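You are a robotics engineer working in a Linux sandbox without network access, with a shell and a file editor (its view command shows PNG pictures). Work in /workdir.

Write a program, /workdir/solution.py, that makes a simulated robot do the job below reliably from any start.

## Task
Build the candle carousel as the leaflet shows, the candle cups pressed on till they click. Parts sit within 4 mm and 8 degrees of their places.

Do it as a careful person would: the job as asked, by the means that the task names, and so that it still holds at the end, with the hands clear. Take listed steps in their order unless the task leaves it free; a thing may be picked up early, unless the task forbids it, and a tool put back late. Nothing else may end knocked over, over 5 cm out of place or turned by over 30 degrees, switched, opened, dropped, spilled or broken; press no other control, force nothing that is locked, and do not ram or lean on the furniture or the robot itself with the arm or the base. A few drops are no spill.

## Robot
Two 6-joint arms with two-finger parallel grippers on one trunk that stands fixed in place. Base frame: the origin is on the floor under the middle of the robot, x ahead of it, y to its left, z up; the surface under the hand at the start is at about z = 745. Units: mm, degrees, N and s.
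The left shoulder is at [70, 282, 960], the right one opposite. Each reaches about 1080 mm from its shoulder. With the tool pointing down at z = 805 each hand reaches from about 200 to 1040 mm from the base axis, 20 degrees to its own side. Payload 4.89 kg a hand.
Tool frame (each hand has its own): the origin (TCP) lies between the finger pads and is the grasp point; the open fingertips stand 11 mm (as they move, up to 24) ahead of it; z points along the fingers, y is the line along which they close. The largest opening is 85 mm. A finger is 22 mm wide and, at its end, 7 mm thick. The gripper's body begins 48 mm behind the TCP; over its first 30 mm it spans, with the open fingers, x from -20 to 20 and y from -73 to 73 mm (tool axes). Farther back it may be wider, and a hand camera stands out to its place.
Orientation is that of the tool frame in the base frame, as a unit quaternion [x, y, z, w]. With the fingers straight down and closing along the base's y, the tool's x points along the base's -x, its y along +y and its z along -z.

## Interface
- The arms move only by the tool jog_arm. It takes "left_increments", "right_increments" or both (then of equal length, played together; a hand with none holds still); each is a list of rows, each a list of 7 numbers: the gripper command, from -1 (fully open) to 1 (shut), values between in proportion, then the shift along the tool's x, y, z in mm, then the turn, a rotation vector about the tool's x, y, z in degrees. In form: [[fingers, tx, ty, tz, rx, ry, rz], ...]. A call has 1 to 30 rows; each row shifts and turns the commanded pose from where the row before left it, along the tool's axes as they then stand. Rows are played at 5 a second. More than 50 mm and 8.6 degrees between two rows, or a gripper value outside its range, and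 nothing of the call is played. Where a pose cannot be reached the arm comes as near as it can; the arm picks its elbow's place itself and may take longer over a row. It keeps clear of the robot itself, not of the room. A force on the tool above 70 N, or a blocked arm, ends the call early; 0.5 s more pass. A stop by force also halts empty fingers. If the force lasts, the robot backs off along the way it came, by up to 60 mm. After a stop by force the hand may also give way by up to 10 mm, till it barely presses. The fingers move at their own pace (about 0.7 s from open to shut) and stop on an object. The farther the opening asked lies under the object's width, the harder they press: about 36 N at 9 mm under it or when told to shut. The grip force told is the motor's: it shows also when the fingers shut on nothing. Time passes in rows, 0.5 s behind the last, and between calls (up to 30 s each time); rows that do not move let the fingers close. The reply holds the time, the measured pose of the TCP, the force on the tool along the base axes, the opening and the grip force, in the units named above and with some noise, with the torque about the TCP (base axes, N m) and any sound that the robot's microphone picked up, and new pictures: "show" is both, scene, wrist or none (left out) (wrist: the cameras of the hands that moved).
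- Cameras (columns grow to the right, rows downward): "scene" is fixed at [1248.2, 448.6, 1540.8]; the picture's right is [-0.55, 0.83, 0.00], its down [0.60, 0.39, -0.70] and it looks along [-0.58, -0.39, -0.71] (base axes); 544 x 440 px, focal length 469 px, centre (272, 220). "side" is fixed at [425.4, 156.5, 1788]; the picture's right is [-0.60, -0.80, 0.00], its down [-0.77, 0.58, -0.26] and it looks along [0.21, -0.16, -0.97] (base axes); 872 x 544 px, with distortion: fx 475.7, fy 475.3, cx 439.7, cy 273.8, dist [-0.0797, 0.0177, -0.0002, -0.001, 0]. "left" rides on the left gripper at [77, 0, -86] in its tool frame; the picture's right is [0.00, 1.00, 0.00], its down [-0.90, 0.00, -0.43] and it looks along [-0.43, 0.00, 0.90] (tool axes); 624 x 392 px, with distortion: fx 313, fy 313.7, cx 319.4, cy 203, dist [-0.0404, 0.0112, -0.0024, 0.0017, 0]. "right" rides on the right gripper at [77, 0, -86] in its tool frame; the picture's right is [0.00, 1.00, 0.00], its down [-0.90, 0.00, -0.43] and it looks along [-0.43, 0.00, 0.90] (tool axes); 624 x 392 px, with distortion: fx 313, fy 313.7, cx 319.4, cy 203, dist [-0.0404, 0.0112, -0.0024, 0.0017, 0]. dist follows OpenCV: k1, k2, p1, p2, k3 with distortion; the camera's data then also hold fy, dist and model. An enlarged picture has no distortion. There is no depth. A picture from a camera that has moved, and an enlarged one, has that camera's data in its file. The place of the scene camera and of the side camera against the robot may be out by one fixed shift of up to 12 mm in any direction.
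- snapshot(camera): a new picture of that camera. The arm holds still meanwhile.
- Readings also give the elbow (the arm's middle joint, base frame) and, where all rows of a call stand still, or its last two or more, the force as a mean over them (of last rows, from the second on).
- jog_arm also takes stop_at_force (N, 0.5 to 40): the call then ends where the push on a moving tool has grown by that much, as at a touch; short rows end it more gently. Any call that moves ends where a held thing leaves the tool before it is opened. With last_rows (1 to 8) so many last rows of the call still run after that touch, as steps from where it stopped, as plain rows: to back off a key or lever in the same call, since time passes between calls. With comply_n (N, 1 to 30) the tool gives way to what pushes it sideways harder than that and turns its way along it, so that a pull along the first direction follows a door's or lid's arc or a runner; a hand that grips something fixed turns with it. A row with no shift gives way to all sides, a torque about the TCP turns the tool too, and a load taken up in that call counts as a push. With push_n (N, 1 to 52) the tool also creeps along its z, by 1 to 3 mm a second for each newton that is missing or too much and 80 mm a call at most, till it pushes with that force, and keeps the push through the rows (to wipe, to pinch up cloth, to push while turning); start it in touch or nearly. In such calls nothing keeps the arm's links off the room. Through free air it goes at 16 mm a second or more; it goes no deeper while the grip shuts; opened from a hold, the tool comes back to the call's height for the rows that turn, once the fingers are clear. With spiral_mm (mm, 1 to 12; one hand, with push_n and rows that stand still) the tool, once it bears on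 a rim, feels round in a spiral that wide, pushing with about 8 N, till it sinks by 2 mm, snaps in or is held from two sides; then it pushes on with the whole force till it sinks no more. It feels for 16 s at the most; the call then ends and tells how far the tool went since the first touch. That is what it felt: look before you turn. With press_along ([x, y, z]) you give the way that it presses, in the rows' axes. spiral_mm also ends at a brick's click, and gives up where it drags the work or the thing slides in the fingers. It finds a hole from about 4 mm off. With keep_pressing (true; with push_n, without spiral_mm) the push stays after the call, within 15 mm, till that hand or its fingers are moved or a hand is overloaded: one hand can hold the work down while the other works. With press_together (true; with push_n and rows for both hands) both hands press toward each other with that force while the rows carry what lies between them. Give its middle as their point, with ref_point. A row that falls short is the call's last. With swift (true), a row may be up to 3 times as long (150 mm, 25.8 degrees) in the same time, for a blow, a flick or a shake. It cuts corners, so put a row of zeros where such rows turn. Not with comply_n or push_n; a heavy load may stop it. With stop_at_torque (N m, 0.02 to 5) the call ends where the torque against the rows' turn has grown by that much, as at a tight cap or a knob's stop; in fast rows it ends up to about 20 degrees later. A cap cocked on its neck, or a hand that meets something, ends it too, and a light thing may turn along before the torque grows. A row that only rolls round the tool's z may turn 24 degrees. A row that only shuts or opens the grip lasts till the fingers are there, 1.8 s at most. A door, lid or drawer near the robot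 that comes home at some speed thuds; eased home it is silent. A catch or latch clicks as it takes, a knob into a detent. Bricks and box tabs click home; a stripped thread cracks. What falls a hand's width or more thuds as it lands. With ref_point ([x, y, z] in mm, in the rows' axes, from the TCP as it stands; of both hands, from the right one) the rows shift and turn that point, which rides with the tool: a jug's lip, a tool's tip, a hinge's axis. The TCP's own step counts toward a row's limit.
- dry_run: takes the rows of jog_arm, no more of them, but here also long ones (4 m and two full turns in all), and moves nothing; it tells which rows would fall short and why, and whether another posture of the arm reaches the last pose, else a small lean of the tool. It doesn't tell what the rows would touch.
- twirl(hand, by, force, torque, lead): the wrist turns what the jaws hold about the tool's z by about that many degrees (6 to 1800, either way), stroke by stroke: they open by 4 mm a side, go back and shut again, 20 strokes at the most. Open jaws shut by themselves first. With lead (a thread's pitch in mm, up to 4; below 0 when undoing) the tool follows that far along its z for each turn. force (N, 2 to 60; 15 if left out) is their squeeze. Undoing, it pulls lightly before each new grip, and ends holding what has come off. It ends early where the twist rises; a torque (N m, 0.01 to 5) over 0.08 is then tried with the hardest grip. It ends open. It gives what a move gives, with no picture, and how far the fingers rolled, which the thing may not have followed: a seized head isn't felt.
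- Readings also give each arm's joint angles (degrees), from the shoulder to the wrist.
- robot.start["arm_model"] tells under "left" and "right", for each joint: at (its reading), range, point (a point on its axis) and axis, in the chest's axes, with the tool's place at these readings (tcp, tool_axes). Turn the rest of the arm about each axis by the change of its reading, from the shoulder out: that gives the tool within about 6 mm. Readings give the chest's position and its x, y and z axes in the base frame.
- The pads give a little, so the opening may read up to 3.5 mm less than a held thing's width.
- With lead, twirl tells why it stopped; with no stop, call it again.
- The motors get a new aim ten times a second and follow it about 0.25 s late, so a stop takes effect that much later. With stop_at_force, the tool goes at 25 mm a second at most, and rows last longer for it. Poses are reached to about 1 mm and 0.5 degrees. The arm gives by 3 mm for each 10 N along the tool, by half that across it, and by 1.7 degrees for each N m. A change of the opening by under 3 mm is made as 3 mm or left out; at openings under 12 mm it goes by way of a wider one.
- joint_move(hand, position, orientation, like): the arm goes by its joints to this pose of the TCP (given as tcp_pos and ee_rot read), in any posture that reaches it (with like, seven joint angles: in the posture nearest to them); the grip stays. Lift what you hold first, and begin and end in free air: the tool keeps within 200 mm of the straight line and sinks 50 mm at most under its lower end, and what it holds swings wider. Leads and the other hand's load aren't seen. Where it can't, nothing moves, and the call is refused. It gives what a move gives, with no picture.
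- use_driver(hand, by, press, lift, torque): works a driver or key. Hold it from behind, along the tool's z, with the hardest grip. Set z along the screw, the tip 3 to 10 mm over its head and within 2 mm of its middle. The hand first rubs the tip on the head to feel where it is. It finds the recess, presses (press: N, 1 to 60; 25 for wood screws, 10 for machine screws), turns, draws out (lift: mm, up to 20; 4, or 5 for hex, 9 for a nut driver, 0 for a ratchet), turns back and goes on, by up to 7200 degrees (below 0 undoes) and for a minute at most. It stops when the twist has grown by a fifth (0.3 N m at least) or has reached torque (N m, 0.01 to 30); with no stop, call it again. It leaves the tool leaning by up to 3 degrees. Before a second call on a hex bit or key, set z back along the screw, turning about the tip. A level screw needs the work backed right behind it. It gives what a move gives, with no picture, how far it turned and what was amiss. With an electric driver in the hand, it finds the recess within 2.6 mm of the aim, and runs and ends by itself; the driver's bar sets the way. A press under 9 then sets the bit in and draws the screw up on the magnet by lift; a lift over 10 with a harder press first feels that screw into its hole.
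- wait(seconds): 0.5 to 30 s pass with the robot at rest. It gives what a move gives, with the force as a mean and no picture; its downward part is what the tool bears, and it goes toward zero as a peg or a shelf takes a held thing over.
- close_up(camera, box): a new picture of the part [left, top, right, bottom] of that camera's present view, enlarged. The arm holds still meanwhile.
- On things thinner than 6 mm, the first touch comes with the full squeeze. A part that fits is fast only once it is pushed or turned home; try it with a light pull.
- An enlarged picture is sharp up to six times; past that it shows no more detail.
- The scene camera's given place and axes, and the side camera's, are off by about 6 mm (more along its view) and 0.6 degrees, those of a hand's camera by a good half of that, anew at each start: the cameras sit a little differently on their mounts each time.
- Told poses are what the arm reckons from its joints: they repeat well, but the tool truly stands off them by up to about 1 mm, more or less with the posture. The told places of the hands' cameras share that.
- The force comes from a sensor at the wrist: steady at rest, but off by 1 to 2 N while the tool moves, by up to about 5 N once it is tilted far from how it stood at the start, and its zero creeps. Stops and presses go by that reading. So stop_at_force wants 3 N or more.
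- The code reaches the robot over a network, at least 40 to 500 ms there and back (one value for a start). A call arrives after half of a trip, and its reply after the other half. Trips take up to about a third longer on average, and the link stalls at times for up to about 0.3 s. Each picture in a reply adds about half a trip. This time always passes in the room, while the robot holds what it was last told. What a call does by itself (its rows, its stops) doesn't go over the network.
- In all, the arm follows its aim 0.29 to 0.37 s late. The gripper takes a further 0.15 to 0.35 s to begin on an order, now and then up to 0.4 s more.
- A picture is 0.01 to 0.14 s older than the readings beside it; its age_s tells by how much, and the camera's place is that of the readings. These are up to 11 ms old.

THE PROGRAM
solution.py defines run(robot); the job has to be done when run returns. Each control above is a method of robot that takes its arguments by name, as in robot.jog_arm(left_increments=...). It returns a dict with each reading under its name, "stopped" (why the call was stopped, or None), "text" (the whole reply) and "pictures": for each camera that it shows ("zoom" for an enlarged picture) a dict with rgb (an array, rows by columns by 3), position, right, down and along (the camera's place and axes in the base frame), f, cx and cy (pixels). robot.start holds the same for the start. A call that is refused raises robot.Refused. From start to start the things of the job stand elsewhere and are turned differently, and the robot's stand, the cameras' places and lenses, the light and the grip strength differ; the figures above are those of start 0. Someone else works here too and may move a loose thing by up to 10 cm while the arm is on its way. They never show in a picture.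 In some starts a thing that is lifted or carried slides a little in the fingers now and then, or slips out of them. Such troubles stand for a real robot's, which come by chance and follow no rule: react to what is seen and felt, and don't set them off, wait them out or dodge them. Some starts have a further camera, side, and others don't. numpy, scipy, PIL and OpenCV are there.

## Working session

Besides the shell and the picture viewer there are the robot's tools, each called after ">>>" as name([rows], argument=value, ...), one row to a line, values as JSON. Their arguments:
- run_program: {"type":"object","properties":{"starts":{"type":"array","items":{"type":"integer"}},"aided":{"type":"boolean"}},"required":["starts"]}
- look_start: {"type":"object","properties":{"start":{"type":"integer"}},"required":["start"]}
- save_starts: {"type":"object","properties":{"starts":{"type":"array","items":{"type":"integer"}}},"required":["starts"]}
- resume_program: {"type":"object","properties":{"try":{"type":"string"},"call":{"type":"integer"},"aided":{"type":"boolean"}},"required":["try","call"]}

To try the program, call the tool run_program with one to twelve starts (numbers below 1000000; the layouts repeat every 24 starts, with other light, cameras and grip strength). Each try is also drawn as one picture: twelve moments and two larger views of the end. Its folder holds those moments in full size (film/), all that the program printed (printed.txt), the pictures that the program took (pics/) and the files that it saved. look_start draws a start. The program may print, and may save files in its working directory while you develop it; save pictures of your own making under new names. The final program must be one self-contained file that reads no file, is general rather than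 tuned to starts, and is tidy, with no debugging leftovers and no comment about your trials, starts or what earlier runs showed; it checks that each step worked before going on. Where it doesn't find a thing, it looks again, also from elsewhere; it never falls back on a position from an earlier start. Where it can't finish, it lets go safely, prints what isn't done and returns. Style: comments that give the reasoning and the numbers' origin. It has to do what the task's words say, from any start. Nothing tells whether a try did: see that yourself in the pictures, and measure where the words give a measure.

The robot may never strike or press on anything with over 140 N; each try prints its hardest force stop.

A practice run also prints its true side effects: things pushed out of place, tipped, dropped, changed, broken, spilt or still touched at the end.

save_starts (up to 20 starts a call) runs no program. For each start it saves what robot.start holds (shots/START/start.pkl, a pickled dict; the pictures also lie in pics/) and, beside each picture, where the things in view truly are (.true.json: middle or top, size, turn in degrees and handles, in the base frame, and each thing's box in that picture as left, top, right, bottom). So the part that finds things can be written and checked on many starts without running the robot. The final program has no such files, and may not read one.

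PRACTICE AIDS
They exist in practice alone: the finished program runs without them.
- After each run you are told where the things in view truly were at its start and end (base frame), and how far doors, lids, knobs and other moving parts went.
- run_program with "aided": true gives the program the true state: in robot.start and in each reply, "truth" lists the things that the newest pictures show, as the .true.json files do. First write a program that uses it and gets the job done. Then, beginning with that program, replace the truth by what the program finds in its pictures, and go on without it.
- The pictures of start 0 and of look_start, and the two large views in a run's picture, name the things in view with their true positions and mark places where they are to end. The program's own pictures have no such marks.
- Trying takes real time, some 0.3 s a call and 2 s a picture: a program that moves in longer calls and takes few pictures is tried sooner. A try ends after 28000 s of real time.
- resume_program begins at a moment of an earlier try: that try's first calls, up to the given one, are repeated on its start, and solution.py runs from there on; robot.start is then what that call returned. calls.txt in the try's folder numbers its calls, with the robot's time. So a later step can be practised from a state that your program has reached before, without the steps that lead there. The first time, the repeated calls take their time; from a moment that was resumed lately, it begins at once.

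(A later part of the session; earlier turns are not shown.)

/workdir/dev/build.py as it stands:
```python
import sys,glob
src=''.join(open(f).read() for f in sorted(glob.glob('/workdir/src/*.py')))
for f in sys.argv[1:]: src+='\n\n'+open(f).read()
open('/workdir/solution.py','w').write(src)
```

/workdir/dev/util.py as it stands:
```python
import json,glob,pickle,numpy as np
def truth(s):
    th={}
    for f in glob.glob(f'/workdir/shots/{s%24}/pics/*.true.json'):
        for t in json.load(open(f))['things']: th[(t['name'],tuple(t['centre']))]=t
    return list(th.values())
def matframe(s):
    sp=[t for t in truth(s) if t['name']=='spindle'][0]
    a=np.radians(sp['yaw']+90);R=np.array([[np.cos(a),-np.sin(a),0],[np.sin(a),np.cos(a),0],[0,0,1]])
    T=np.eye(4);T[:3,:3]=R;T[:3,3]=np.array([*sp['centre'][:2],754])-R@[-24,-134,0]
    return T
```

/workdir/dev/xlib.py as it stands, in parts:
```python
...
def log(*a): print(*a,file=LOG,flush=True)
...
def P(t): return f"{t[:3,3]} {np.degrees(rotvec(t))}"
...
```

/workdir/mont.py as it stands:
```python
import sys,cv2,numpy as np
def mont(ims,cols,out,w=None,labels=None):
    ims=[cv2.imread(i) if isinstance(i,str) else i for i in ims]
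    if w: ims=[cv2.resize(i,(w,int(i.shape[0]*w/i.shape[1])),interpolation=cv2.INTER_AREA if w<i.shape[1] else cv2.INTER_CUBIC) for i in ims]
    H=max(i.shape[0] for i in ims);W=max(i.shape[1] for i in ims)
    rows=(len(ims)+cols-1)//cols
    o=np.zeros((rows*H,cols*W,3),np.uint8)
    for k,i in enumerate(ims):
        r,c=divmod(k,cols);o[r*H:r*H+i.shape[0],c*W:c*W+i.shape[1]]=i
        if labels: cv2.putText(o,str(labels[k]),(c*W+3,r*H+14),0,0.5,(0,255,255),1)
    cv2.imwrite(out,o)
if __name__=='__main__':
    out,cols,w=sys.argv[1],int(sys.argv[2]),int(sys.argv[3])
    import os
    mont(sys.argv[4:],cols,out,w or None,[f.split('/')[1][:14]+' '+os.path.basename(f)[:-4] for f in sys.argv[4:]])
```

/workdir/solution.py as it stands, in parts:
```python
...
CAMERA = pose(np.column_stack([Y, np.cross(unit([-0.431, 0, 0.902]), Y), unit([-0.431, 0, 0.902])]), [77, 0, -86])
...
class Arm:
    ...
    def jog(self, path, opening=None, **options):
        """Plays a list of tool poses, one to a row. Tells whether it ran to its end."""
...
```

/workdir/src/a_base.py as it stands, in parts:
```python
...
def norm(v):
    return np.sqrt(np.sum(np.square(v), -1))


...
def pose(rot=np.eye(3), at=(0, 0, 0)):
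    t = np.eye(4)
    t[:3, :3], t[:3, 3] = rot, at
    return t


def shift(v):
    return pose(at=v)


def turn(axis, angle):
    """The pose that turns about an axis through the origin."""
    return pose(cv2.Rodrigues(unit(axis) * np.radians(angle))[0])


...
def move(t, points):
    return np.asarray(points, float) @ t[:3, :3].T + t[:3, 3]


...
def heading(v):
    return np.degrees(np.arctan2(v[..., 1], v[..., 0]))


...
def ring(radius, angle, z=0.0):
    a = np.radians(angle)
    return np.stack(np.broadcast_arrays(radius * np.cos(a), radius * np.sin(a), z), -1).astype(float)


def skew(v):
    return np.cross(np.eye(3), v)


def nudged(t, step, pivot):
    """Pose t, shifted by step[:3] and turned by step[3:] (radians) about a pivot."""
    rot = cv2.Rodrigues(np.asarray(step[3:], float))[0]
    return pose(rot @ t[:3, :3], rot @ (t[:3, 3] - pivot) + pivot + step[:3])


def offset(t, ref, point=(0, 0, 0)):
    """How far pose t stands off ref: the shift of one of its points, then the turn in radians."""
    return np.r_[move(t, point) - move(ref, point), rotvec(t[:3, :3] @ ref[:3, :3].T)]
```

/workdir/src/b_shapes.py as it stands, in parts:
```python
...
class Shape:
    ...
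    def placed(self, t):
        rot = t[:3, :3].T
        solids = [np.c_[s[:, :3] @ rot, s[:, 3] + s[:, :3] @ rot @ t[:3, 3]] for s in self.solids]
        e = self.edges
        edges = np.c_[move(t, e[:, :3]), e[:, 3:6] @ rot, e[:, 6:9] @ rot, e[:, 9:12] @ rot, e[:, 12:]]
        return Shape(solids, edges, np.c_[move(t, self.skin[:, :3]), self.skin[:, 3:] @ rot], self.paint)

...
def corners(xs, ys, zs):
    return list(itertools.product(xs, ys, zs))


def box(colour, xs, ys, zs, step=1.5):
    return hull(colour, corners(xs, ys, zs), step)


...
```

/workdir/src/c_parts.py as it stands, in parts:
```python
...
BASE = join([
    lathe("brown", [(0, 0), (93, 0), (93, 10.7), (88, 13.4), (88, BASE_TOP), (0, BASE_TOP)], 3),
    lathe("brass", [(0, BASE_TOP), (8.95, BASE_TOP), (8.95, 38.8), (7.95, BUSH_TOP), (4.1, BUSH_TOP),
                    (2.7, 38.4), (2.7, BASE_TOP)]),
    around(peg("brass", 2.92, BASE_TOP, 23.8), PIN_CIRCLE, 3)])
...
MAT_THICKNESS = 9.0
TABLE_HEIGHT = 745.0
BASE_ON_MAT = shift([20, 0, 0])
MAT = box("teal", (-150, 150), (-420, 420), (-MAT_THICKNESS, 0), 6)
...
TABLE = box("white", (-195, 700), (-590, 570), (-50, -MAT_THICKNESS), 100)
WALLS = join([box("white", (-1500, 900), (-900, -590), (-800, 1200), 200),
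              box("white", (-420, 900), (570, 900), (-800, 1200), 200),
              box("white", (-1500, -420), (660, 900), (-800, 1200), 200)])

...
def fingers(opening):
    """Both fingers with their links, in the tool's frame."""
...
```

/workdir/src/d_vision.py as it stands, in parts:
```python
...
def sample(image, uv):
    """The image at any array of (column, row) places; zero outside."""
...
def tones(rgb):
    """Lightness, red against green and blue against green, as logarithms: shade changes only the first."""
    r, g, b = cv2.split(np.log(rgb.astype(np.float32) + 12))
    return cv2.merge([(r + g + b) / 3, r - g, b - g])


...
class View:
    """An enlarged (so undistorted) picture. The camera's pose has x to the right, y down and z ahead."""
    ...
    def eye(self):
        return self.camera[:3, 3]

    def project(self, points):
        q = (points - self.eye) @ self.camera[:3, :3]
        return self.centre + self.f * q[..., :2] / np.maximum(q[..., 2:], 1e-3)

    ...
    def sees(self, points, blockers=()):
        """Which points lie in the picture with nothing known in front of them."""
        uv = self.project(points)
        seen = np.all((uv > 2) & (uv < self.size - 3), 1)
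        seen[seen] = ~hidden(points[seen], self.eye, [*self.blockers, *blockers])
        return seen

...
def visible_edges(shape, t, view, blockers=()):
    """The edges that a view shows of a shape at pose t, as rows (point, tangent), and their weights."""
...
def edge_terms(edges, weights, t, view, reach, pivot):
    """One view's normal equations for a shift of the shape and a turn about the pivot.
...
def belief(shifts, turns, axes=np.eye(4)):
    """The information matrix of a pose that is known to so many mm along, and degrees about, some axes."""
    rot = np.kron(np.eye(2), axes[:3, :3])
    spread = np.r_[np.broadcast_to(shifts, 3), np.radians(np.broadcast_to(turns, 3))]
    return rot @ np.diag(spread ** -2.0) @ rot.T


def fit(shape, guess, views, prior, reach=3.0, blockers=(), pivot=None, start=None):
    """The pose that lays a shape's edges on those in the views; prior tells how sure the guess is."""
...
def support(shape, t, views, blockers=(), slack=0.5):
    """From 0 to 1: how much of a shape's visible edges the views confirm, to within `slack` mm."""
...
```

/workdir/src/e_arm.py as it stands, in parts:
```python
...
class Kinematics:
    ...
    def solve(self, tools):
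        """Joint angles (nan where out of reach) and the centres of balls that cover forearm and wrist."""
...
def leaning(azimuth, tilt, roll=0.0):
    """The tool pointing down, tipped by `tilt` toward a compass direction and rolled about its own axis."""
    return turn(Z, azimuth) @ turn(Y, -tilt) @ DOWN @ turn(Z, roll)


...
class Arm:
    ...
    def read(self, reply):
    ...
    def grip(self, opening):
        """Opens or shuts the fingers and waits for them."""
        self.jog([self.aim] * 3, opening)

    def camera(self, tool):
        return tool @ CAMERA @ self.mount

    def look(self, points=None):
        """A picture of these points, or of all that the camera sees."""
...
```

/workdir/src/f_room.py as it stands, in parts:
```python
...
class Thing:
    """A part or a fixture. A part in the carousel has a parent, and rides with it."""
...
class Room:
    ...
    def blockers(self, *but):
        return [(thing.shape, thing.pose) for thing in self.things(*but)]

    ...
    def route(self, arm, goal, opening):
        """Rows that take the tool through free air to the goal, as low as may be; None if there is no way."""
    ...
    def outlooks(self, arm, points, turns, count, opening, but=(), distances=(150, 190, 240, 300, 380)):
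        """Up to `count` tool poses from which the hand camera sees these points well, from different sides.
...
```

View /workdir/tmp/b.png

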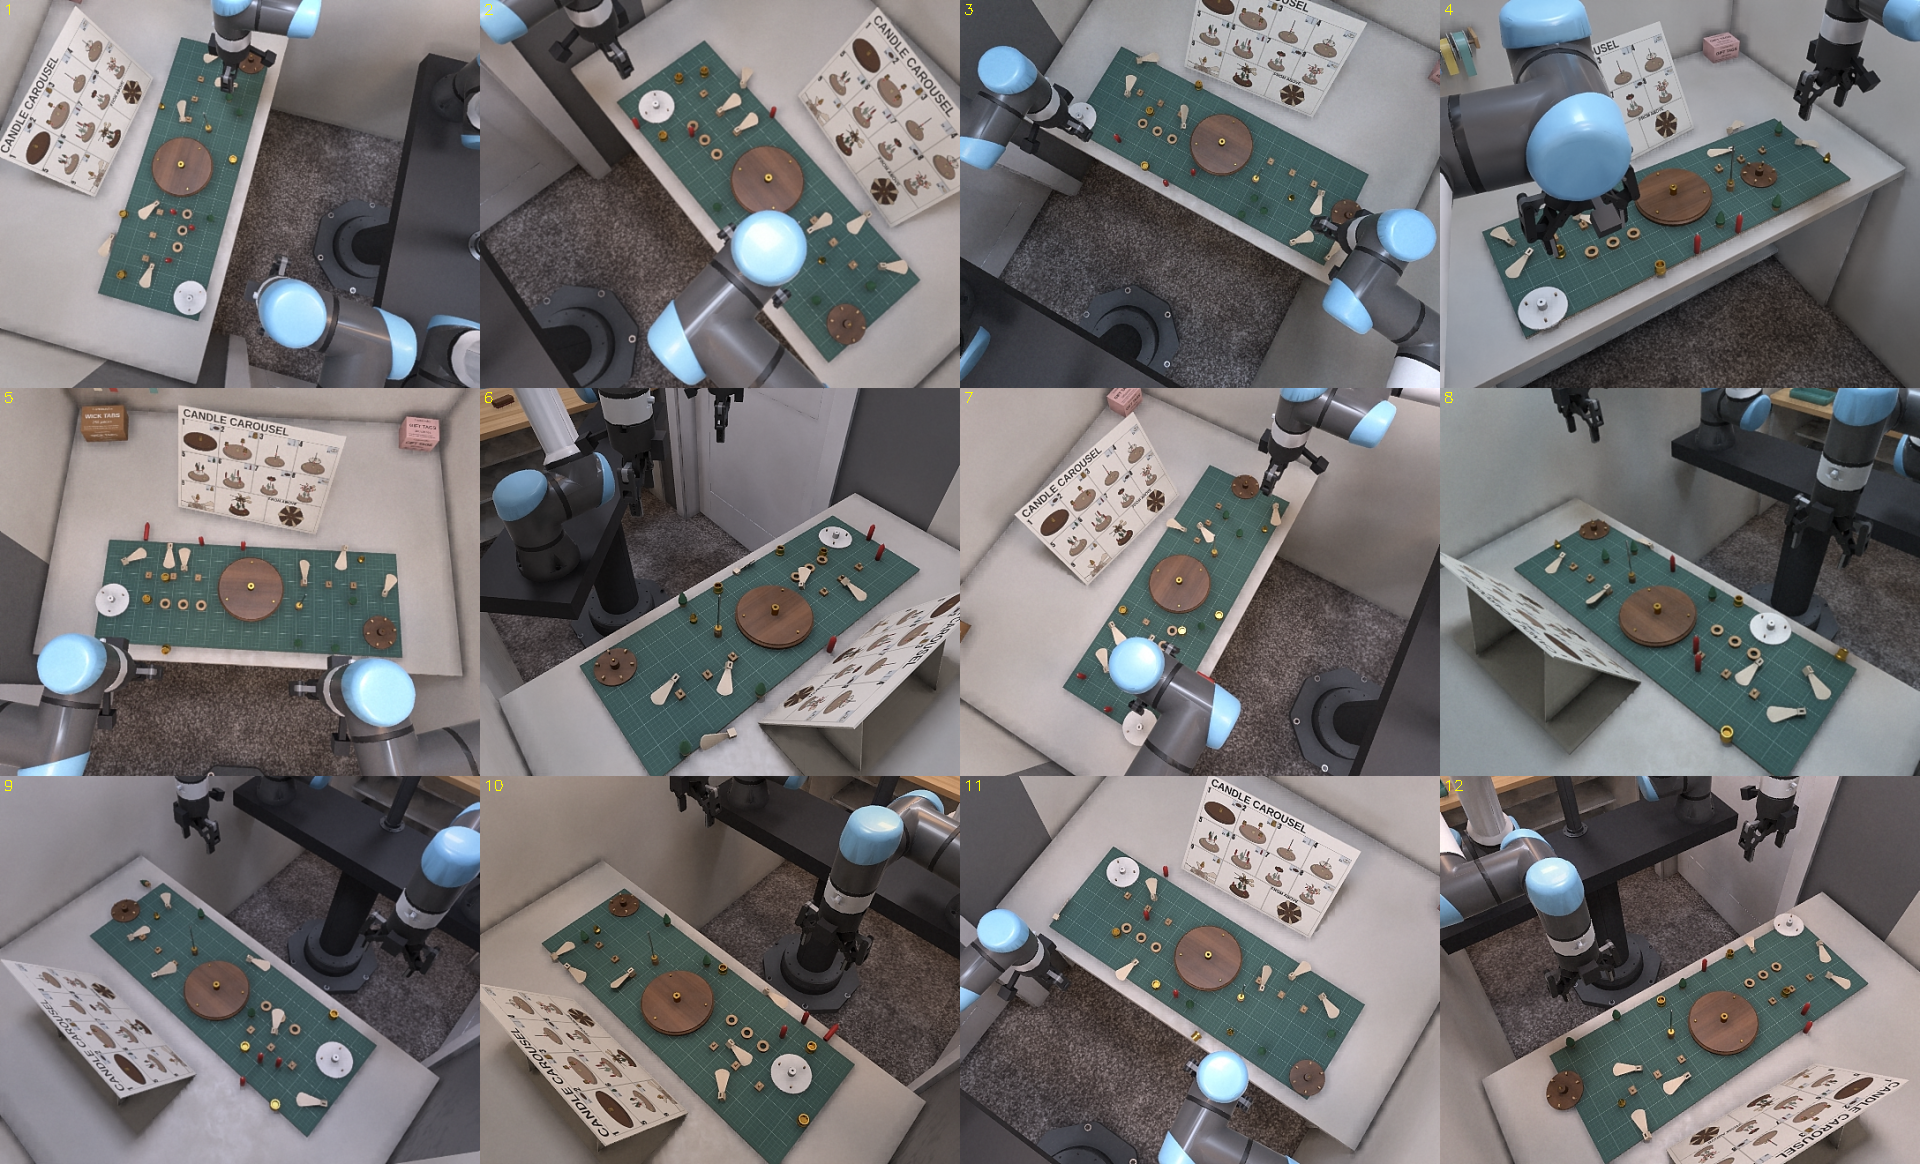

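View /workdir/tmp/a.png

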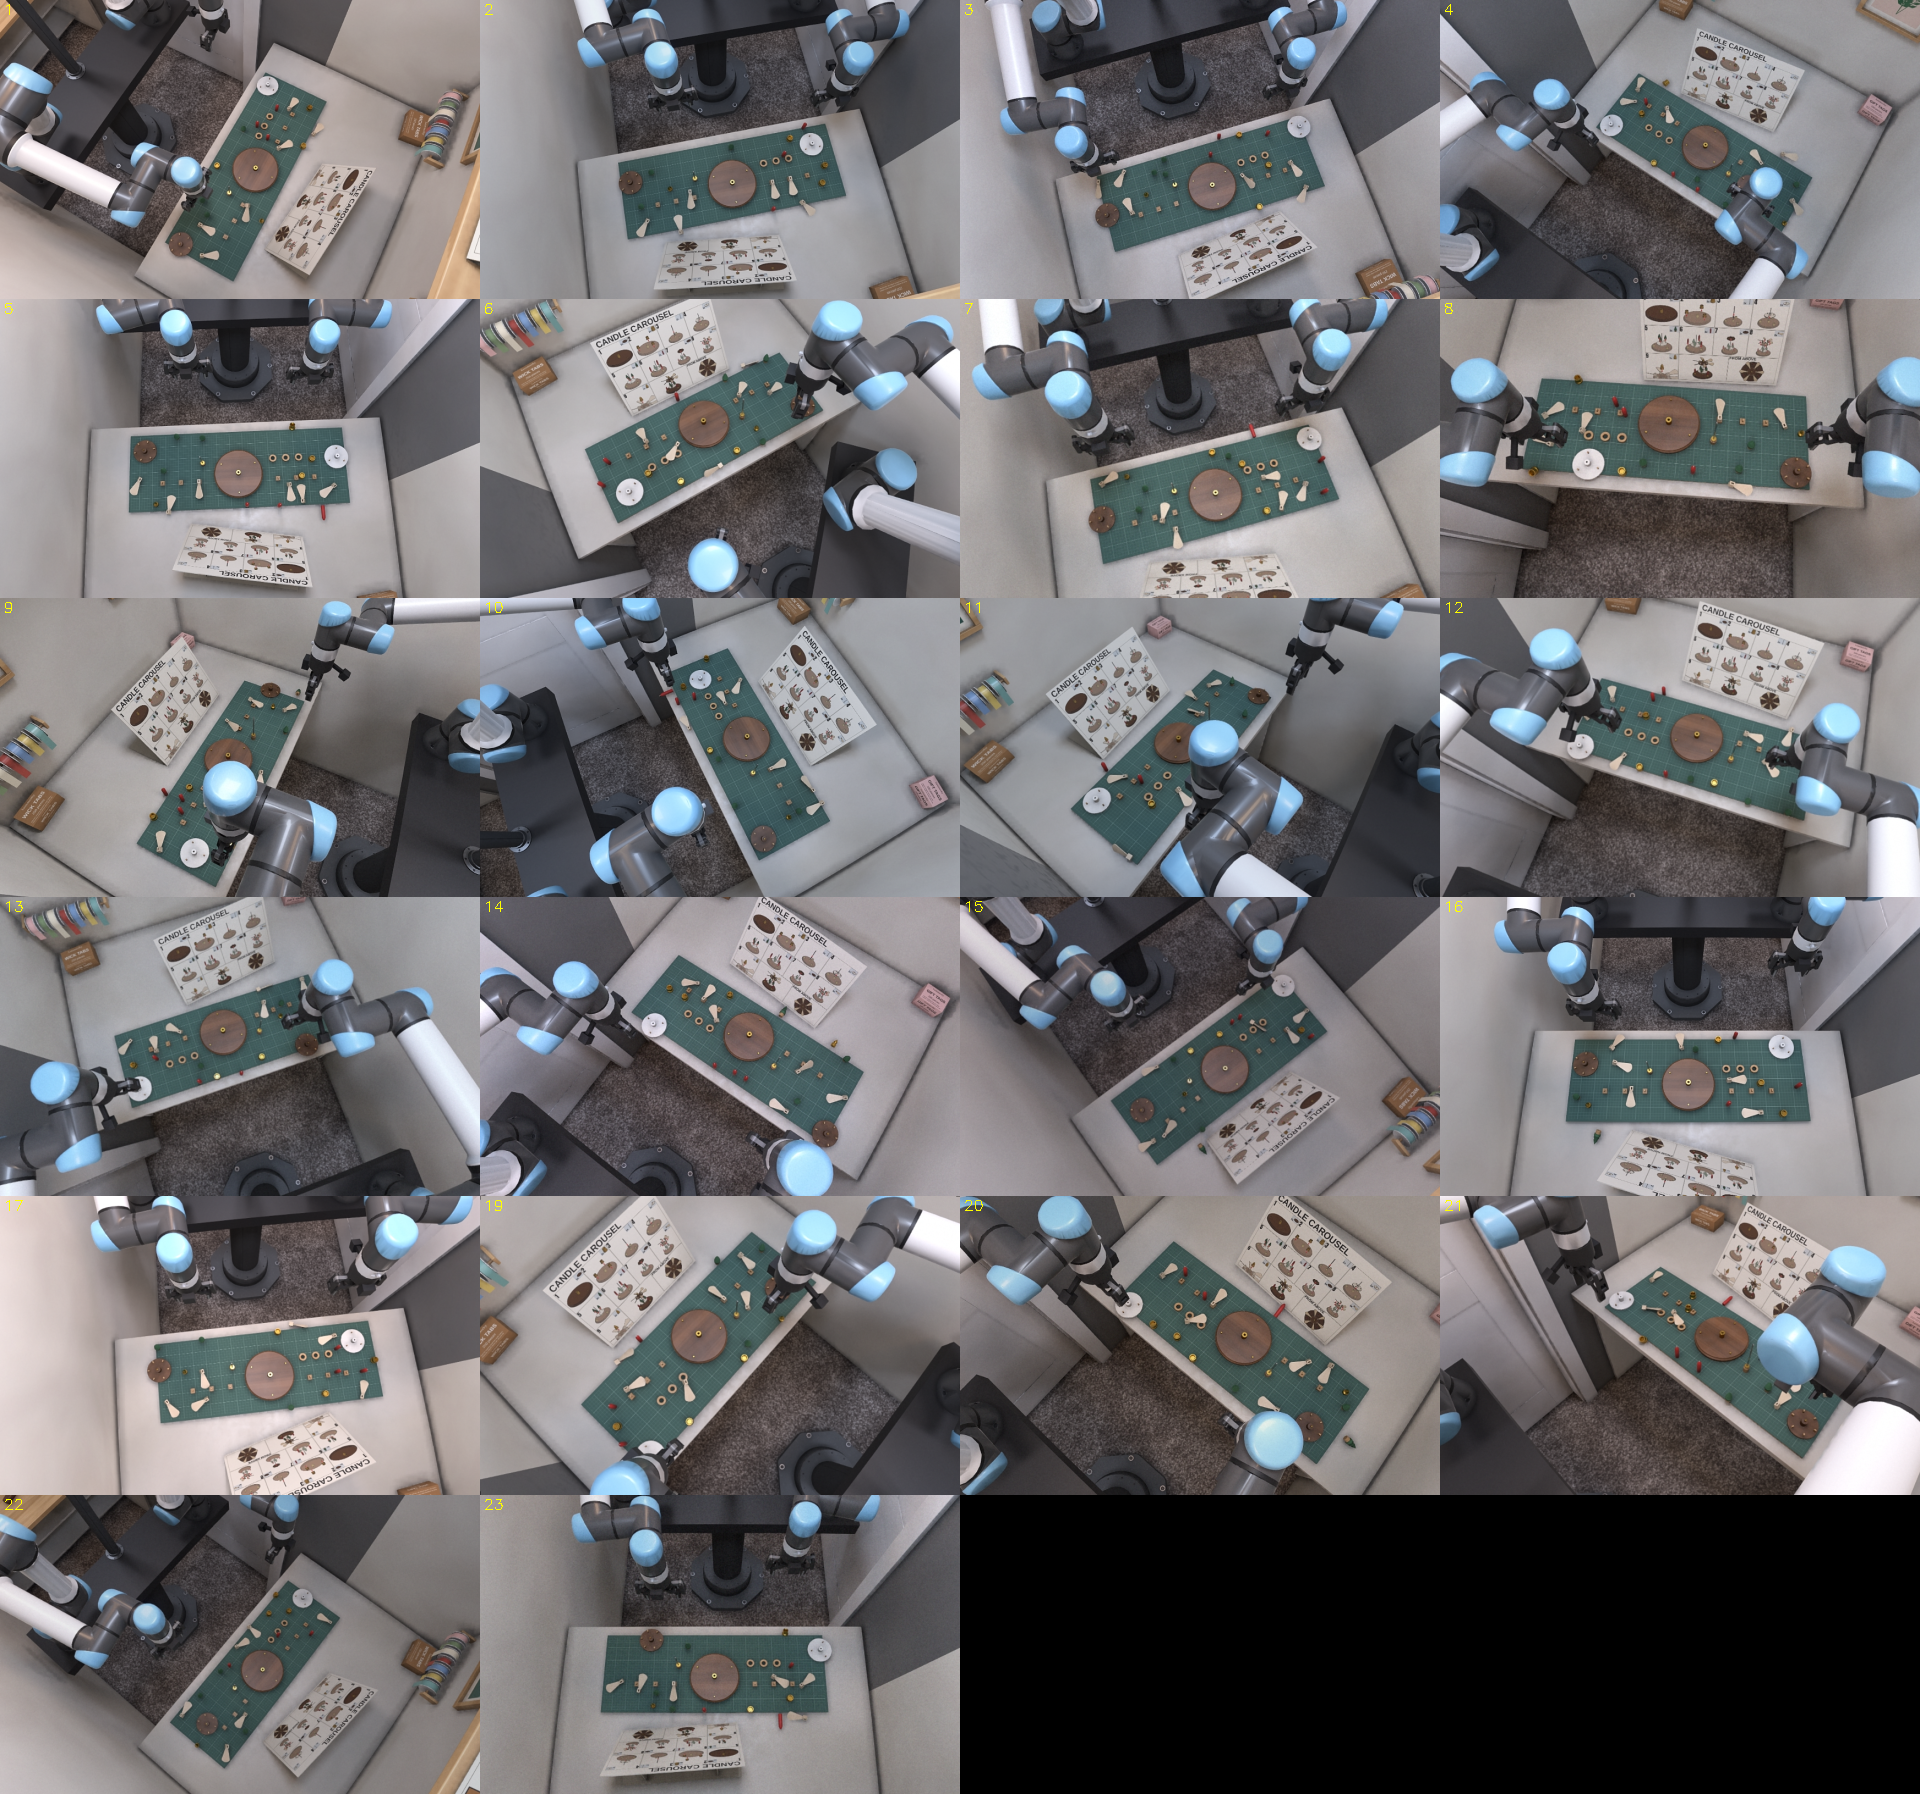

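```bash
cd /workdir && python3 - <<'E'
import re
p='src/c_parts.py';s=open(p).read()
s=s.replace('''box("white", (-420, 900), (570, 900), (-800, 1200), 200),''','''box("white", (-420, 900), (558, 900), (-800, 1200), 200),''').replace('(-1500, -420), (660, 900)','(-1500, -420), (650, 900)').replace('(-1500, 900), (-900, -590)','(-1500, 900), (-900, -582)')
open(p,'w').write(s)
E
cat > src/g_layout.py <<'E'


# ---------------------------------------------------------------------------------------------
# Finding the mat and the leaflet, and how a hand camera truly sits.
# ---------------------------------------------------------------------------------------------

def whole_view(picture):
    """A view from a camera's whole picture, with the lens distortion taken out."""
    if picture.get("dist") is None:
        return View(picture)
    lens, plain = (np.array([[picture["f"], 0, picture["cx"]], [0, fy, picture["cy"]], [0, 0, 1]])
                   for fy in (picture.get("fy", picture["f"]), picture["f"]))
    return View({**picture, "rgb": cv2.undistort(picture["rgb"], lens, np.array(picture["dist"]), None, plain)})


def find_mat(views):
    """The mat's pose to about 10 mm, or None: a teal oblong with the base near its middle, in a plan of the room."""
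    cell, height = 8.0, TABLE_HEIGHT + MAT_THICKNESS
    plan = np.array(corners(np.arange(-300, 1600, cell), np.arange(-1300, 1300, cell), [height]))
    teal = np.zeros(len(plan), bool)
    for view in views:
        light, red, blue = sample(tones(cv2.blur(view.rgb, (3, 3))), view.project(plan)).T
        teal |= view.sees(plan) & (red < -0.12) & (np.abs(blue) < -0.45 * red) & (light < 5.05)
    plan = plan.reshape(len(np.unique(plan[:, 0])), -1, 3)
    steps = np.arange(-62, 63) * cell
    best, found = 0.25 * np.prod(2 * MAT.high[:2] / cell), None
    for yaw in np.arange(-90, 90, 1.5):
        local = move(turn(Z, -yaw), corners(steps, steps, [0]))
        outside = np.max(np.abs(local[:, :2]) - MAT.high[:2], 1)
        wanted = np.where((outside < 0) & (norm(local - BASE_ON_MAT[:3, 3]) > BASE.high[0]), 1.0, -1.0) * (outside < 40)
        score = cv2.filter2D(teal.reshape(plan.shape[:2]).astype(np.float32), -1, wanted.reshape(len(steps), -1),
                             borderType=cv2.BORDER_CONSTANT)
        if score.max() > best:
            best, found = score.max(), shift(plan.reshape(-1, 3)[score.argmax()]) @ turn(Z, yaw)
    return found


def fit_mount(mount, base, base_views, finger_views):
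    """How a hand camera sits, and where the base is, from views of the base and of the hand's own fingers.

    The base stands still while the hand turns, and the fingers go with it; only the true mount
    agrees with both.
    """
    guess, prior = base, belief((15, 15, 3), (0.1, 0.1, 5))
    for reach in (14, 10, 7, 5, 5, 3, 3, 2, 2, 1.2, 1.2, 0.7, 0.7, 0.5):
        info, pull = np.zeros((12, 12)), np.zeros(12)
        info[:6, :6], info[6:, 6:] = prior, belief(4, 0.5)
        pull[:6], pull[6:] = prior @ offset(guess, base), info[6:, 6:] @ offset(np.eye(4), mount)
        for view in base_views + finger_views * (reach <= 3):
            view.camera = view.told @ mount
            own = view in finger_views
            shape, t = (view.blockers[0][0], view.tool) if own else (BASE, base)
            pivot, rot = t[:3, 3], view.camera[:3, :3]
            h, g = edge_terms(*visible_edges(shape, t, view), t, view, reach, pivot)
            # Moving the camera looks the same as moving the thing the other way.
            effect = np.block([[rot, -skew(pivot - view.eye) @ rot], [np.zeros((3, 3)), rot]])
            rows = np.hstack([np.eye(6) * (not own), -effect])
            info, pull = info + rows.T @ h @ rows, pull + rows.T @ g
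        step = np.linalg.solve(info, pull)
        base = nudged(base, step[:6], base[:3, 3])
        mount = mount @ nudged(np.eye(4), step[6:], np.zeros(3))
    for view in base_views + finger_views:
        view.camera = view.told @ mount
    return mount, base
E
cat > dev/t_mat.py <<'E'
from lib import *
for s in list(range(32))+[48,49,50,51]:
    st=pickle.load(open(f'/workdir/shots/{s}/start.pkl','rb'))
    t0=time.time();vs={k:whole_view(p) for k,p in st['pictures'].items()}
    m=find_mat(list(vs.values()));T=matframe(s)
    m1=find_mat([vs[k] for k in ('left','right','scene')])
    m2=fit(MAT+BASE.placed(BASE_ON_MAT),m,[vs['left'],vs['right']],belief((10,10,1),(.1,.1,1.5)),15)
    k=[1,1,57.3]
    print(s,*[offset(x,T)[[0,1,5]]*k for x in (m,m1,m2)],'%.1f'%(time.time()-t0),T[:2,3],'%.1f'%heading(T[:3,0]))
E
cd dev && python3 t_mat.py
```

```text
0 [ -2.  -10.    1.5] [ -2.  -10.    1.5] [-2.42 -3.09  0.79] 2.2 [790. -10.] 0.0
1 [ 6.   6.  -1.5] [ 6.  -2.  -1.5] [-3.21 -2.51  0.18] 2.3 [790. -10.] 0.0
2 [-2.   0.  -1.5] [-2.   0.  -1.5] [ 0.77  1.21 -0.75] 2.3 [790. -60.] 0.0
3 [ 6.   6.  -1.5] [6.  6.  1.5] [-0.99  1.4  -0.49] 2.3 [790. -10.] 0.0
4 [ 6.   2.  -1.5] [ 6.   2.  -1.5] [ 1.18 -5.82 -0.22] 2.3 [ 790. -110.] 0.0
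5 [-2. -2.  0.] [-2.   6.  -1.5] [ 0.35 -5.22 -0.7 ] 2.3 [790. -10.] 0.0
6 [5.28 3.22 0.  ] [5.28 3.22 0.  ] [ 0.27  1.67 -0.  ] 2.4 [ 622.72 -495.22] -45.0
7 [-2. -2.  0.] [-2.  -2.  -1.5] [-0.53  2.28 -0.93] 2.3 [790. -10.] 0.0
8 [-2.  -2.   1.5] [-2.  -2.   1.5] [ 0.88 -1.83 -0.47] 2.3 [790. -10.] 0.0
9 [ 6. -2.  0.] [ -2. -10.   0.] [ 4.03 -1.42 -0.22] 2.5 [790. -10.] 0.0
10 [-2.   6.   1.5] [-2.  -2.  -1.5] [ 1.8   0.02 -0.13] 2.5 [790. -10.] 0.0
11 [ 6.  14.   1.5] [ 6.  22.   1.5] [ 4.79  0.75 -0.03] 2.5 [790. -10.] 0.0
12 [-2.  -2.  -1.5] [ 6.  -2.  -1.5] [-0.59 -3.4   0.03] 2.6 [790. -10.] 0.0
13 [-2.   8.  -1.5] [-2.   0.  -1.5] [ 0.81  3.76 -0.73] 2.4 [790. -60.] 0.0
14 [-2. -2.  0.] [-2.  -2.  -1.5] [-0.28  0.54  0.29] 2.4 [790. -10.] 0.0
15 [  6.  -10.    1.5] [  6.  -10.    1.5] [ 0.06 -1.72 -0.13] 2.4 [790. -10.] 0.0
16 [-2.  -2.  -1.5] [ -2.  -10.   -1.5] [ 0.91  0.64 -0.01] 2.4 [790. -10.] 0.0
17 [6. 6. 0.] [ 6.   6.  -1.5] [-0.95 -1.11 -0.31] 2.5 [790. -10.] 0.0
18 [ 6.  -2.  -1.5] [ 6.  -2.  -1.5] [-3.32 -2.63 -0.24] 2.3 [790. -10.] 0.0
19 [-10.   -2.   -1.5] [-10.   -2.   -1.5] [1.38 1.8  0.08] 2.4 [790. -10.] 0.0
20 [ 6.   6.  -1.5] [ 6.  -2.  -1.5] [-1.99  0.88 -0.03] 2.3 [790. -10.] 0.0
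21 [-10.   -2.   -1.5] [-10.   -2.   -1.5] [-3.65 -1.43 -0.3 ] 2.5 [790. -10.] 0.0
22 [ 6.   6.  -1.5] [ 6.  14.  -1.5] [-2.59  2.59 -0.9 ] 2.4 [790. -10.] 0.0
23 [-2.  0.  0.] [-2.  0.  0.] [ 1.48 -1.45 -0.07] 2.3 [790. -60.] 0.0
24 [-2. -2.  0.] [-2. -2.  0.] [-0.27 -1.36 -0.24] 2.3 [790. -10.] 0.0
25 [6.  6.  1.5] [ 6.  -2.   1.5] [ 2.64 -2.06  0.6 ] 2.3 [790. -10.] 0.0
26 [-2.  0.  0.] [-2.  0.  0.] [-0.56 -0.42 -0.1 ] 2.4 [790. -60.] 0.0
27 [ 6.  -2.  -1.5] [ 6.   6.  -1.5] [ 2.87 -2.97 -0.4 ] 2.3 [790. -10.] 0.0
28 [-2.  2.  0.] [-2.  2.  0.] [-1.68 -1.79  0.09] 2.3 [ 790. -110.] 0.0
29 [-2. -2.  0.] [-2. -2.  0.] [-0.49 -1.43  0.03] 2.3 [790. -10.] 0.0
30 [-2.72  3.22  0.  ] [-2.72  3.22  0.  ] [-0.43  0.32  0.28] 2.5 [ 622.72 -495.22] -45.0
31 [-2.  -2.   1.5] [6. 6. 0.] [2.44 3.23 0.17] 2.6 [790. -10.] 0.0
48 [-2. -2.  0.] [-2. -2.  0.] [-2.46 -3.86  0.26] 2.6 [790. -10.] 0.0
49 [ 6.  -2.   1.5] [ 6.  -2.   1.5] [-1.69 -4.21 -0.05] 2.5 [790. -10.] 0.0
50 [-2.   0.   1.5] [-2.  0.  0.] [ 2.61 -2.41  0.17] 2.7 [790. -60.] 0.0
51 [-2.  -2.   1.5] [-2.  -2.   1.5] [-1.59 -0.93  0.36] 2.3 [790. -10.] 0.0
```

```bash
cd /workdir && cat > dev/x4.py <<'E'
class Trouble(Exception):
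    pass
class Job:
    def __init__(self, robot):
        self.robot = robot
        self.arms = [Arm(robot, name) for name in ("left", "right")]
        views = {name: whole_view(p) for name, p in robot.start["pictures"].items()}
        mat = find_mat(list(views.values()))
        mat = fit(MAT + BASE.placed(BASE_ON_MAT), mat, [views["left"], views["right"]], belief((10, 10, 1), (0.1, 0.1, 1.5)), 15)
        self.room = Room(self.arms, mat)
        self.base = Thing("base", BASE, mat @ BASE_ON_MAT)
        self.room.parts.append(self.base)
        self.active = None
    def travel(self, arm, goal, opening):
        t0=time.time()
        path = self.room.route(arm, goal, max(opening, arm.opening))
        if path is None:
            log('no route',arm.name,P(goal));return False
        ok=arm.jog(path, opening)
        log('travel',arm.name,len(path),'rows',ok,'%.1fs'%(time.time()-t0))
        if not ok: st(arm,'STOP')
        return ok
    def park(self, arm):
        toward = heading(self.room.mat[:3, 3] - arm.kin.shoulder)
        for reach, turned, height in itertools.product((370, 430, 500), (0.3, 0.6, 1), (1080, 1020)):
            goal = shift(arm.kin.shoulder * [1, 1, 0] + ring(reach, turned * toward, height)) @ leaning(turned * toward, 0)
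            if self.travel(arm, goal, arm.asked):
                return
    def use(self, arm):
        if self.active is not arm and self.active: self.park(self.active)
        self.active = arm
    def bearing(self, arm, point):
        return heading(point - arm.kin.shoulder)
    def calibrate(self, arm):
        self.use(arm)
        points = move(self.base.pose, BASE.corners[::4])
        az = self.bearing(arm, self.base.centre)
        views = []
        for swerve, tilt, roll in ((0, 30, 0), (0, 10, 90), (0, 15, 170), (0, 0, 0), (0, 10, -90), (0,30,-110)):
            t0=time.time()
            tools=self.room.outlooks(arm, points, [leaning(az + swerve, tilt, roll)], 1, 0, [self.base])
            log('outlook',tilt,roll,[P(t) for t in tools],'%.1f'%(time.time()-t0))
            for tool in tools:
                if self.travel(arm, tool, 0):
                    views.append(arm.look(move(self.base.pose, BASE.corners * 1.1)))
        if len(views)<3: return False
        own=[]
        for w in (0,30):
            arm.grip(w);own.append(arm.look(move(arm.at, corners((-14, 14), (-w/2-16, w/2+16), (-5, 28)))));own[-1].opening=arm.opening
        t0=time.time()
        arm.mount, self.base.pose = fit_mount(arm.mount, self.base.pose, views, own)
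        log('mount',arm.name,P(arm.mount),'base',P(self.base.pose),'sup %.2f'%support(BASE,self.base.pose,views),'%.1f'%(time.time()-t0))
        DUMP['cal',arm.name]=(views,own,arm.mount,self.base.pose)
        return True
    def views_of(self,arm,points,count,distances,tilts=(0,15,30)):
        az=self.bearing(arm,points.mean(0))
        t0=time.time()
        tools=self.room.outlooks(arm,points,[leaning(az,t) for t in tilts],count,0,[],distances)
        log('outlooks',len(tools),'%.1f'%(time.time()-t0))
        return [arm.look(points) for tool in sorted(tools,key=lambda t:norm(t[:3,3]-arm.aim[:3,3])) if self.travel(arm,tool,0)]
import time
DUMP={}
def run(robot):
    job=Job(robot);mat=job.room.mat
    for a in job.arms: job.park(a)
    tiles=[move(mat,np.array(corners(np.linspace(-85,85,4),np.linspace(-140,140,4),(0,30)))+[x,y,0]) for y in (-390,-140,110,360) for x in (-130,10,150)]
    good=[a for a in job.arms if norm((job.base.centre-a.kin.shoulder)[:2])<950]
    DUMP['tiles']=[];DUMP['mat']=mat
    for a in good:
        if not job.calibrate(a): continue
        if 'leaf' not in DUMP:
            pts=move(mat,corners(np.linspace(180,400,3),np.linspace(-300,300,5),(0,220)))
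            DUMP['leaf']=job.views_of(a,pts,3,(450,550),(30,15))
        mine=[t for t in tiles if min(good,key=lambda b:norm(t.mean(0)-b.kin.shoulder)) is a]
        for t in mine: DUMP['tiles'].append(job.views_of(a,t,2,(300,380)))
    job.park(job.active)
    def pack(x):
        if isinstance(x,View): return dict(rgb=x.rgb,camera=x.camera,told=x.told,f=x.f,centre=x.centre,tool=x.tool,opening=getattr(x,'opening',0))
        if isinstance(x,(list,tuple)): return [pack(y) for y in x]
        return x
    pickle.dump({k:pack(v) for k,v in DUMP.items()},open('dump.pkl','wb'))
E
cat > dev/fake.py <<'E'
# a kinematic stand-in for the robot: no pictures worth anything
from lib import *
class Fake:
    class Refused(Exception): pass
    def __init__(s,n):
        s.start=pickle.load(open(f'/workdir/shots/{n}/start.pkl','rb'));s.r=dict(s.start);s.r['stopped']=None;s.r['text']='';s.rows=0
    def jog_arm(s,**k):
        for h in ('left','right'):
            if h+'_increments' in k:
                t=pose(Rotation.from_quat(s.r[h+'_ee_rot']).as_matrix(),s.r[h+'_tcp_pos'])
                for r in k[h+'_increments']:
                    assert norm(np.array(r[1:4]))<=50 and norm(np.array(r[4:]))<=8.6,r
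                    t=t@pose(cv2.Rodrigues(np.radians(r[4:]))[0],r[1:4]);s.rows+=1
                s.r[h+'_ee_rot']=Rotation.from_matrix(t[:3,:3]).as_quat();s.r[h+'_tcp_pos']=t[:3,3];s.r[h+'_grip_width']=(1-r[0])*42.5
        return s.r
    def close_up(s,camera,box):
        t=pose(Rotation.from_quat(s.r[camera+'_ee_rot']).as_matrix(),s.r[camera+'_tcp_pos'])@CAMERA
        return {**s.r,'pictures':{'zoom':dict(rgb=np.full((388,624,3),99,np.uint8),position=t[:3,3],right=t[:3,0],down=t[:3,1],along=t[:3,2],f=600,cx=312,cy=194)}}
if __name__=='__main__':
    os.chdir('/workdir/tmp')
    for f in sys.argv[2:]: exec(compile(open('/workdir/dev/'+f).read(),f,'exec'),globals())
    r=Fake(int(sys.argv[1]));t0=time.time();run(r);print('rows',r.rows,time.time()-t0);print(open('log.txt').read())
E
cd dev && python3 fake.py 0 xlib.py x4.py | cut -c1-200
```

```text
rows 422 3.6118154525756836
travel left 8 rows True 0.0s
travel right 6 rows True 0.0s
outlook 30 0 ['[725.9   34.49 957.47] [ 39.08 145.53 -10.47]'] 0.0
travel left 12 rows True 0.0s
outlook 10 90 ['[771.42  -3.69 976.88] [148.29  85.5    7.48]'] 0.0
travel left 16 rows True 0.0s
outlook 15 170 ['[818.42 198.57 989.65] [170.9  -30.24  21.47]'] 0.0
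travel left 39 rows True 0.1s
outlook 0 0 ['[816.43 -17.92 980.02] [ 46.69 173.84   0.  ]'] 0.0
travel left 28 rows True 0.0s
outlook 10 -90 ['[781.67  14.02 976.88] [-87.17 151.18 -13.23]'] 0.0
travel left 15 rows True 0.0s
outlook 30 -110 ['[720.43  48.77 950.6 ] [-105.8   126.24  -41.48]'] 0.0
travel left 4 rows True 0.0s
mount left [0. 0. 0.] [0. 0. 0.] base [807.57 -12.82 753.64] [0.   0.   0.79] sup 0.00 0.4
outlooks 3 0.0
travel left 18 rows True 0.0s
travel left 6 rows True 0.0s
travel left 5 rows True 0.0s
outlooks 2 0.0
travel left 9 rows True 0.0s
travel left 6 rows True 0.0s
outlooks 2 0.0
travel left 4 rows True 0.0s
travel left 5 rows True 0.0s
outlooks 2 0.0
travel left 5 rows True 0.0s
travel left 5 rows True 0.0s
outlooks 2 0.0
travel left 10 rows True 0.0s
travel left 4 rows True 0.0s
outlooks 2 0.0
travel left 5 rows True 0.0s
travel left 3 rows True 0.0s
outlooks 2 0.0
travel left 2 rows True 0.0s
travel left 6 rows True 0.0s
travel left 13 rows True 0.0s
outlook 30 0 ['[724.7  -57.93 957.47] [-37.17 145.96   9.96]'] 0.0
travel right 12 rows True 0.0s
outlook 10 90 ['[780.98 -38.93 976.88] [ 89.08 149.94  13.12]'] 0.0
travel right 16 rows True 0.0s
outlook 15 170 ['[ 805.71 -110.87  962.1 ] [-166.22  -58.17  -22.88]'] 0.0
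travel right 12 rows True 0.0s
outlook 0 0 ['[816.56  -7.9  980.02] [  44.42 -174.43   -0.  ]'] 0.0
travel right 26 rows True 0.0s
outlook 10 -90 ['[771.2  -20.96 976.88] [-147.22   87.46   -7.65]'] 0.0
travel right 15 rows True 0.0s
outlook 30 -110 ['[709.65 -55.18 950.6 ] [-145.     54.83  -27.09]'] 0.0
travel right 4 rows True 0.0s
mount right [0. 0. 0.] [0. 0. 0.] base [807.57 -12.82 753.64] [0.   0.   0.79] sup 0.00 0.5
outlooks 2 0.0
travel right 20 rows True 0.0s
travel right 5 rows True 0.0s
outlooks 2 0.0
travel right 4 rows True 0.0s
travel right 5 rows True 0.0s
outlooks 2 0.0
travel right 5 rows True 0.0s
travel right 5 rows True 0.0s
outlooks 2 0.0
travel right 6 rows True 0.0s
travel right 5 rows True 0.0s
outlooks 2 0.0
travel right 3 rows True 0.0s
travel right 5 rows True 0.0s
outlooks 2 0.0
travel right 4 rows True 0.0s
travel right 10 rows True 0.1s
travel right 14 rows True 0.0s
```

```bash
cd /workdir/dev && for s in 6 4 2 1 9 21; do echo == $s; python3 fake.py $s xlib.py x4.py | grep -E "^rows|no route|outlooks [01]|\[\] " | tr '\n' ';' | cut -c1-600; echo; done; cd .. && python3 dev/build.py dev/xlib.py dev/x4.py
```

```text
== 6
rows 281 2.7574973106384277;

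== 4
rows 419 5.195853233337402;no route left [ 423.26  350.32 1080.  ] [ 17.05 179.19   0.  ];no route left [ 423.26  350.32 1020.  ] [ 17.05 179.19   0.  ];no route left [ 403.58  283.04 1080.  ] [ 33.95 176.77   0.  ];no route left [ 403.58  283.04 1020.  ] [ 33.95 176.77   0.  ];no route left [ 519.73  286.27 1012.16] [ 21.2  148.7   -5.68];no route left [ 423.26  350.32 1080.  ] [ 17.05 179.19   0.  ];no route left [ 423.26  350.32 1020.  ] [ 17.05 179.19   0.  ];no route left [ 403.58  283.04 1080.  ] [ 33.95 176.77   0.  ];no route left [ 403.58  283.04 1020.  ] [ 33.95 176.77   0.  ];

== 2
rows 419 3.9193432331085205;no route left [ 424.51  355.85 1080.  ] [ 15.64 179.32   0.  ];no route left [ 424.51  355.85 1020.  ] [ 15.64 179.32   0.  ];no route left [ 424.51  355.85 1080.  ] [ 15.64 179.32   0.  ];no route left [ 424.51  355.85 1020.  ] [ 15.64 179.32   0.  ];

== 1
rows 418 3.33028507232666;

== 9
rows 413 3.2317628860473633;

== 21
rows 416 2.962068796157837;
```

>>> run_program(starts=[96,100,102])

```text
start 96: the program ran to its end; ended at 136 s after 91 calls; force stops 0; side effects: none; picture: runs/012_start96/film.png
truly, at the start (base frame, mm): chime candle middle [674.0, 168.0, 782.0], turned 9.0 degrees; chime candle middle [900.0, 334.0, 782.0], turned -55.0 degrees; chime candle middle [683.0, 40.0, 782.0], turned -28.0 degrees; spindle middle [766.0, -144.0, 824.0], turned -90.0 degrees; turntable middle [714.0, 368.0, 766.0], turned 1.0 degrees; fir tree middle [811.0, -132.0, 778.0], turned 150.0 degrees; fir tree middle [885.0, -389.0, 778.0], turned 55.0 degrees; fir tree middle [796.0, -387.0, 778.0], turned -24.0 degrees; fan hub middle [648.0, -320.0, 770.0], turned 89.0 degrees; fan vane middle [904.0, 160.0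, 760.0], turned 88.0 degrees; fan vane middle [818.0, 203.0, 765.0], turned -25.0 degrees; fan vane middle [826.0, 338.0, 760.0], turned 159.0 degrees; fan vane middle [864.0, -231.0, 771.0], turned -2.0 degrees; fan vane middle [880.0, -301.0, 760.0], turned -59.0 degrees; fan vane middle [961.0, -178.0, 751.0], turned -89.0 degrees; finial middle [886.0, -166.0, 770.0], turned -107.0 degrees
truly, at the end (base frame, mm): chime candle middle [674.0, 168.0, 782.0], turned 9.0 degrees; chime candle middle [900.0, 334.0, 782.0], turned -55.0 degrees; chime candle middle [683.0, 40.0, 782.0], turned -28.0 degrees; spindle middle [766.0, -144.0, 824.0], turned -90.0 degrees; turntable middle [714.0, 368.0, 766.0], turned 1.0 degrees; fir tree middle [811.0, -132.0, 778.0], turned 150.0 degrees; fir tree middle [885.0, -389.0, 778.0], turned 55.0 degrees; fir tree middle [796.0, -387.0, 778.0], turned -24.0 degrees; fan hub middle [648.0, -320.0, 770.0], turned 89.0 degrees; fan vane middle [904.0, 160.0, 760.0], turned 88.0 degrees; fan vane middle [818.0, 203.0, 765.0], turned -25.0 degrees; fan vane middle [826.0, 338.0, 760.0], turned 159.0 degrees; fan vane middle [864.0, -231.0, 771.0], turned -2.0 degrees; fan vane middle [880.0, -301.0, 760.0], turned -59.0 degrees; fan vane middle [961.0, -178.0, 751.0], turned -89.0 degrees; finial middle [886.0, -166.0, 770.0], turned -107.0 degrees

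start 100: the program ran to its end; ended at 127 s after 87 calls; force stops 0; side effects: none; picture: runs/012_start100/film.png
truly, at the start (base frame, mm): chime candle middle [644.0, -70.0, 782.0], turned 61.0 degrees; chime candle middle [645.0, -180.0, 782.0], turned -88.0 degrees; chime candle middle [838.0, 196.0, 782.0], turned 28.0 degrees; spindle middle [766.0, -244.0, 824.0], turned -90.0 degrees; turntable middle [681.0, 260.0, 766.0], turned 140.0 degrees; fir tree middle [681.0, -156.0, 778.0], turned -5.0 degrees; fir tree middle [657.0, -299.0, 778.0], turned -143.0 degrees; fir tree middle [874.0, -487.0, 778.0], turned 68.0 degrees; fan hub middle [768.0, -336.0, 770.0], turned -173.0 degrees; fan vane middle [847.0, 91.0, 760.0], turned -132.0 degrees; fan vane middle [897.0, 272.0, 760.0], turned 18.0 degrees; fan vane middle [805.0, 264.0, 760.0], turned 121.0 degrees; fan vane middle [889.0, -304.0, 760.0], turned 64.0 degrees; fan vane middle [970.0, -411.0, 751.0], turned -69.0 degrees; fan vane middle [801.0, -531.0, 757.0], turned -111.0 degrees; finial middle [720.0, -522.0, 770.0], turned 32.0 degrees
truly, at the end (base frame, mm): chime candle middle [644.0, -70.0, 782.0], turned 61.0 degrees; chime candle middle [645.0, -180.0, 782.0], turned -88.0 degrees; chime candle middle [838.0, 196.0, 782.0], turned 28.0 degrees; spindle middle [766.0, -244.0, 824.0], turned -90.0 degrees; turntable middle [681.0, 260.0, 766.0], turned 140.0 degrees; fir tree middle [681.0, -156.0, 778.0], turned -5.0 degrees; fir tree middle [657.0, -299.0, 778.0], turned -143.0 degrees; fir tree middle [874.0, -487.0, 778.0], turned 68.0 degrees; fan hub middle [768.0, -336.0, 770.0], turned -173.0 degrees; fan vane middle [847.0, 91.0, 760.0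], turned -132.0 degrees; fan vane middle [897.0, 272.0, 760.0], turned 18.0 degrees; fan vane middle [805.0, 264.0, 760.0], turned 121.0 degrees; fan vane middle [889.0, -304.0, 760.0], turned 64.0 degrees; fan vane middle [970.0, -411.0, 751.0], turned -69.0 degrees; fan vane middle [801.0, -531.0, 757.0], turned -111.0 degrees; finial middle [720.0, -522.0, 770.0], turned 32.0 degrees

start 102: the program ran to its end; ended at 92 s after 73 calls; force stops 0; side effects: none; picture: runs/012_start102/film.png
truly, at the start (base frame, mm): chime candle middle [917.0, -278.0, 782.0], turned 159.0 degrees; chime candle middle [763.0, -584.0, 773.0], turned -43.0 degrees; chime candle middle [904.0, -197.0, 782.0], turned 24.0 degrees; spindle middle [511.0, -573.0, 824.0], turned -135.0 degrees; turntable middle [810.0, -201.0, 766.0], turned -135.0 degrees; fir tree middle [415.0, -493.0, 778.0], turned -100.0 degrees; fir tree middle [611.0, -710.0, 778.0], turned -172.0 degrees; fir tree middle [478.0, -839.0, 778.0], turned -43.0 degrees; fan hub middle [299.0, -681.0, 770.0], turned -173.0 degrees; fan vane middle [556.0, -350.0, 760.0], turned 47.0 degrees; fan vane middle [710.0, -379.0, 765.0], turned 81.0 degrees; fan vane middle [836.0, -406.0, 765.0], turned -42.0 degrees; fan vane middle [418.0, -723.0, 760.0], turned -121.0 degrees; fan vane middle [540.0, -686.0, 760.0], turned -94.0 degrees; fan vane middle [535.0, -811.0, 756.0], turned -152.0 degrees; finial middle [448.0, -541.0, 770.0], turned -156.0 degrees
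truly, at the end (base frame, mm): chime candle middle [917.0, -278.0, 782.0], turned 159.0 degrees; chime candle middle [763.0, -584.0, 773.0], turned -43.0 degrees; chime candle middle [904.0, -197.0, 782.0], turned 24.0 degrees; spindle middle [511.0, -573.0, 824.0], turned -135.0 degrees; turntable middle [810.0, -201.0, 766.0], turned -135.0 degrees; fir tree middle [415.0, -493.0, 778.0], turned -100.0 degrees; fir tree middle [611.0, -710.0, 778.0], turned -172.0 degrees; fir tree middle [478.0, -839.0, 778.0], turned -43.0 degrees; fan hub middle [299.0, -681.0, 770.0], turned -173.0 degrees; fan vane middle [556.0, -350.0, 760.0], turned 47.0 degrees; fan vane middle [710.0, -379.0, 765.0], turned 81.0 degrees; fan vane middle [836.0, -406.0, 765.0], turned -42.0 degrees; fan vane middle [418.0, -723.0, 760.0], turned -121.0 degrees; fan vane middle [540.0, -686.0, 760.0], turned -94.0 degrees; fan vane middle [535.0, -811.0, 756.0], turned -152.0 degrees; finial middle [448.0, -541.0, 770.0], turned -156.0 degrees
```

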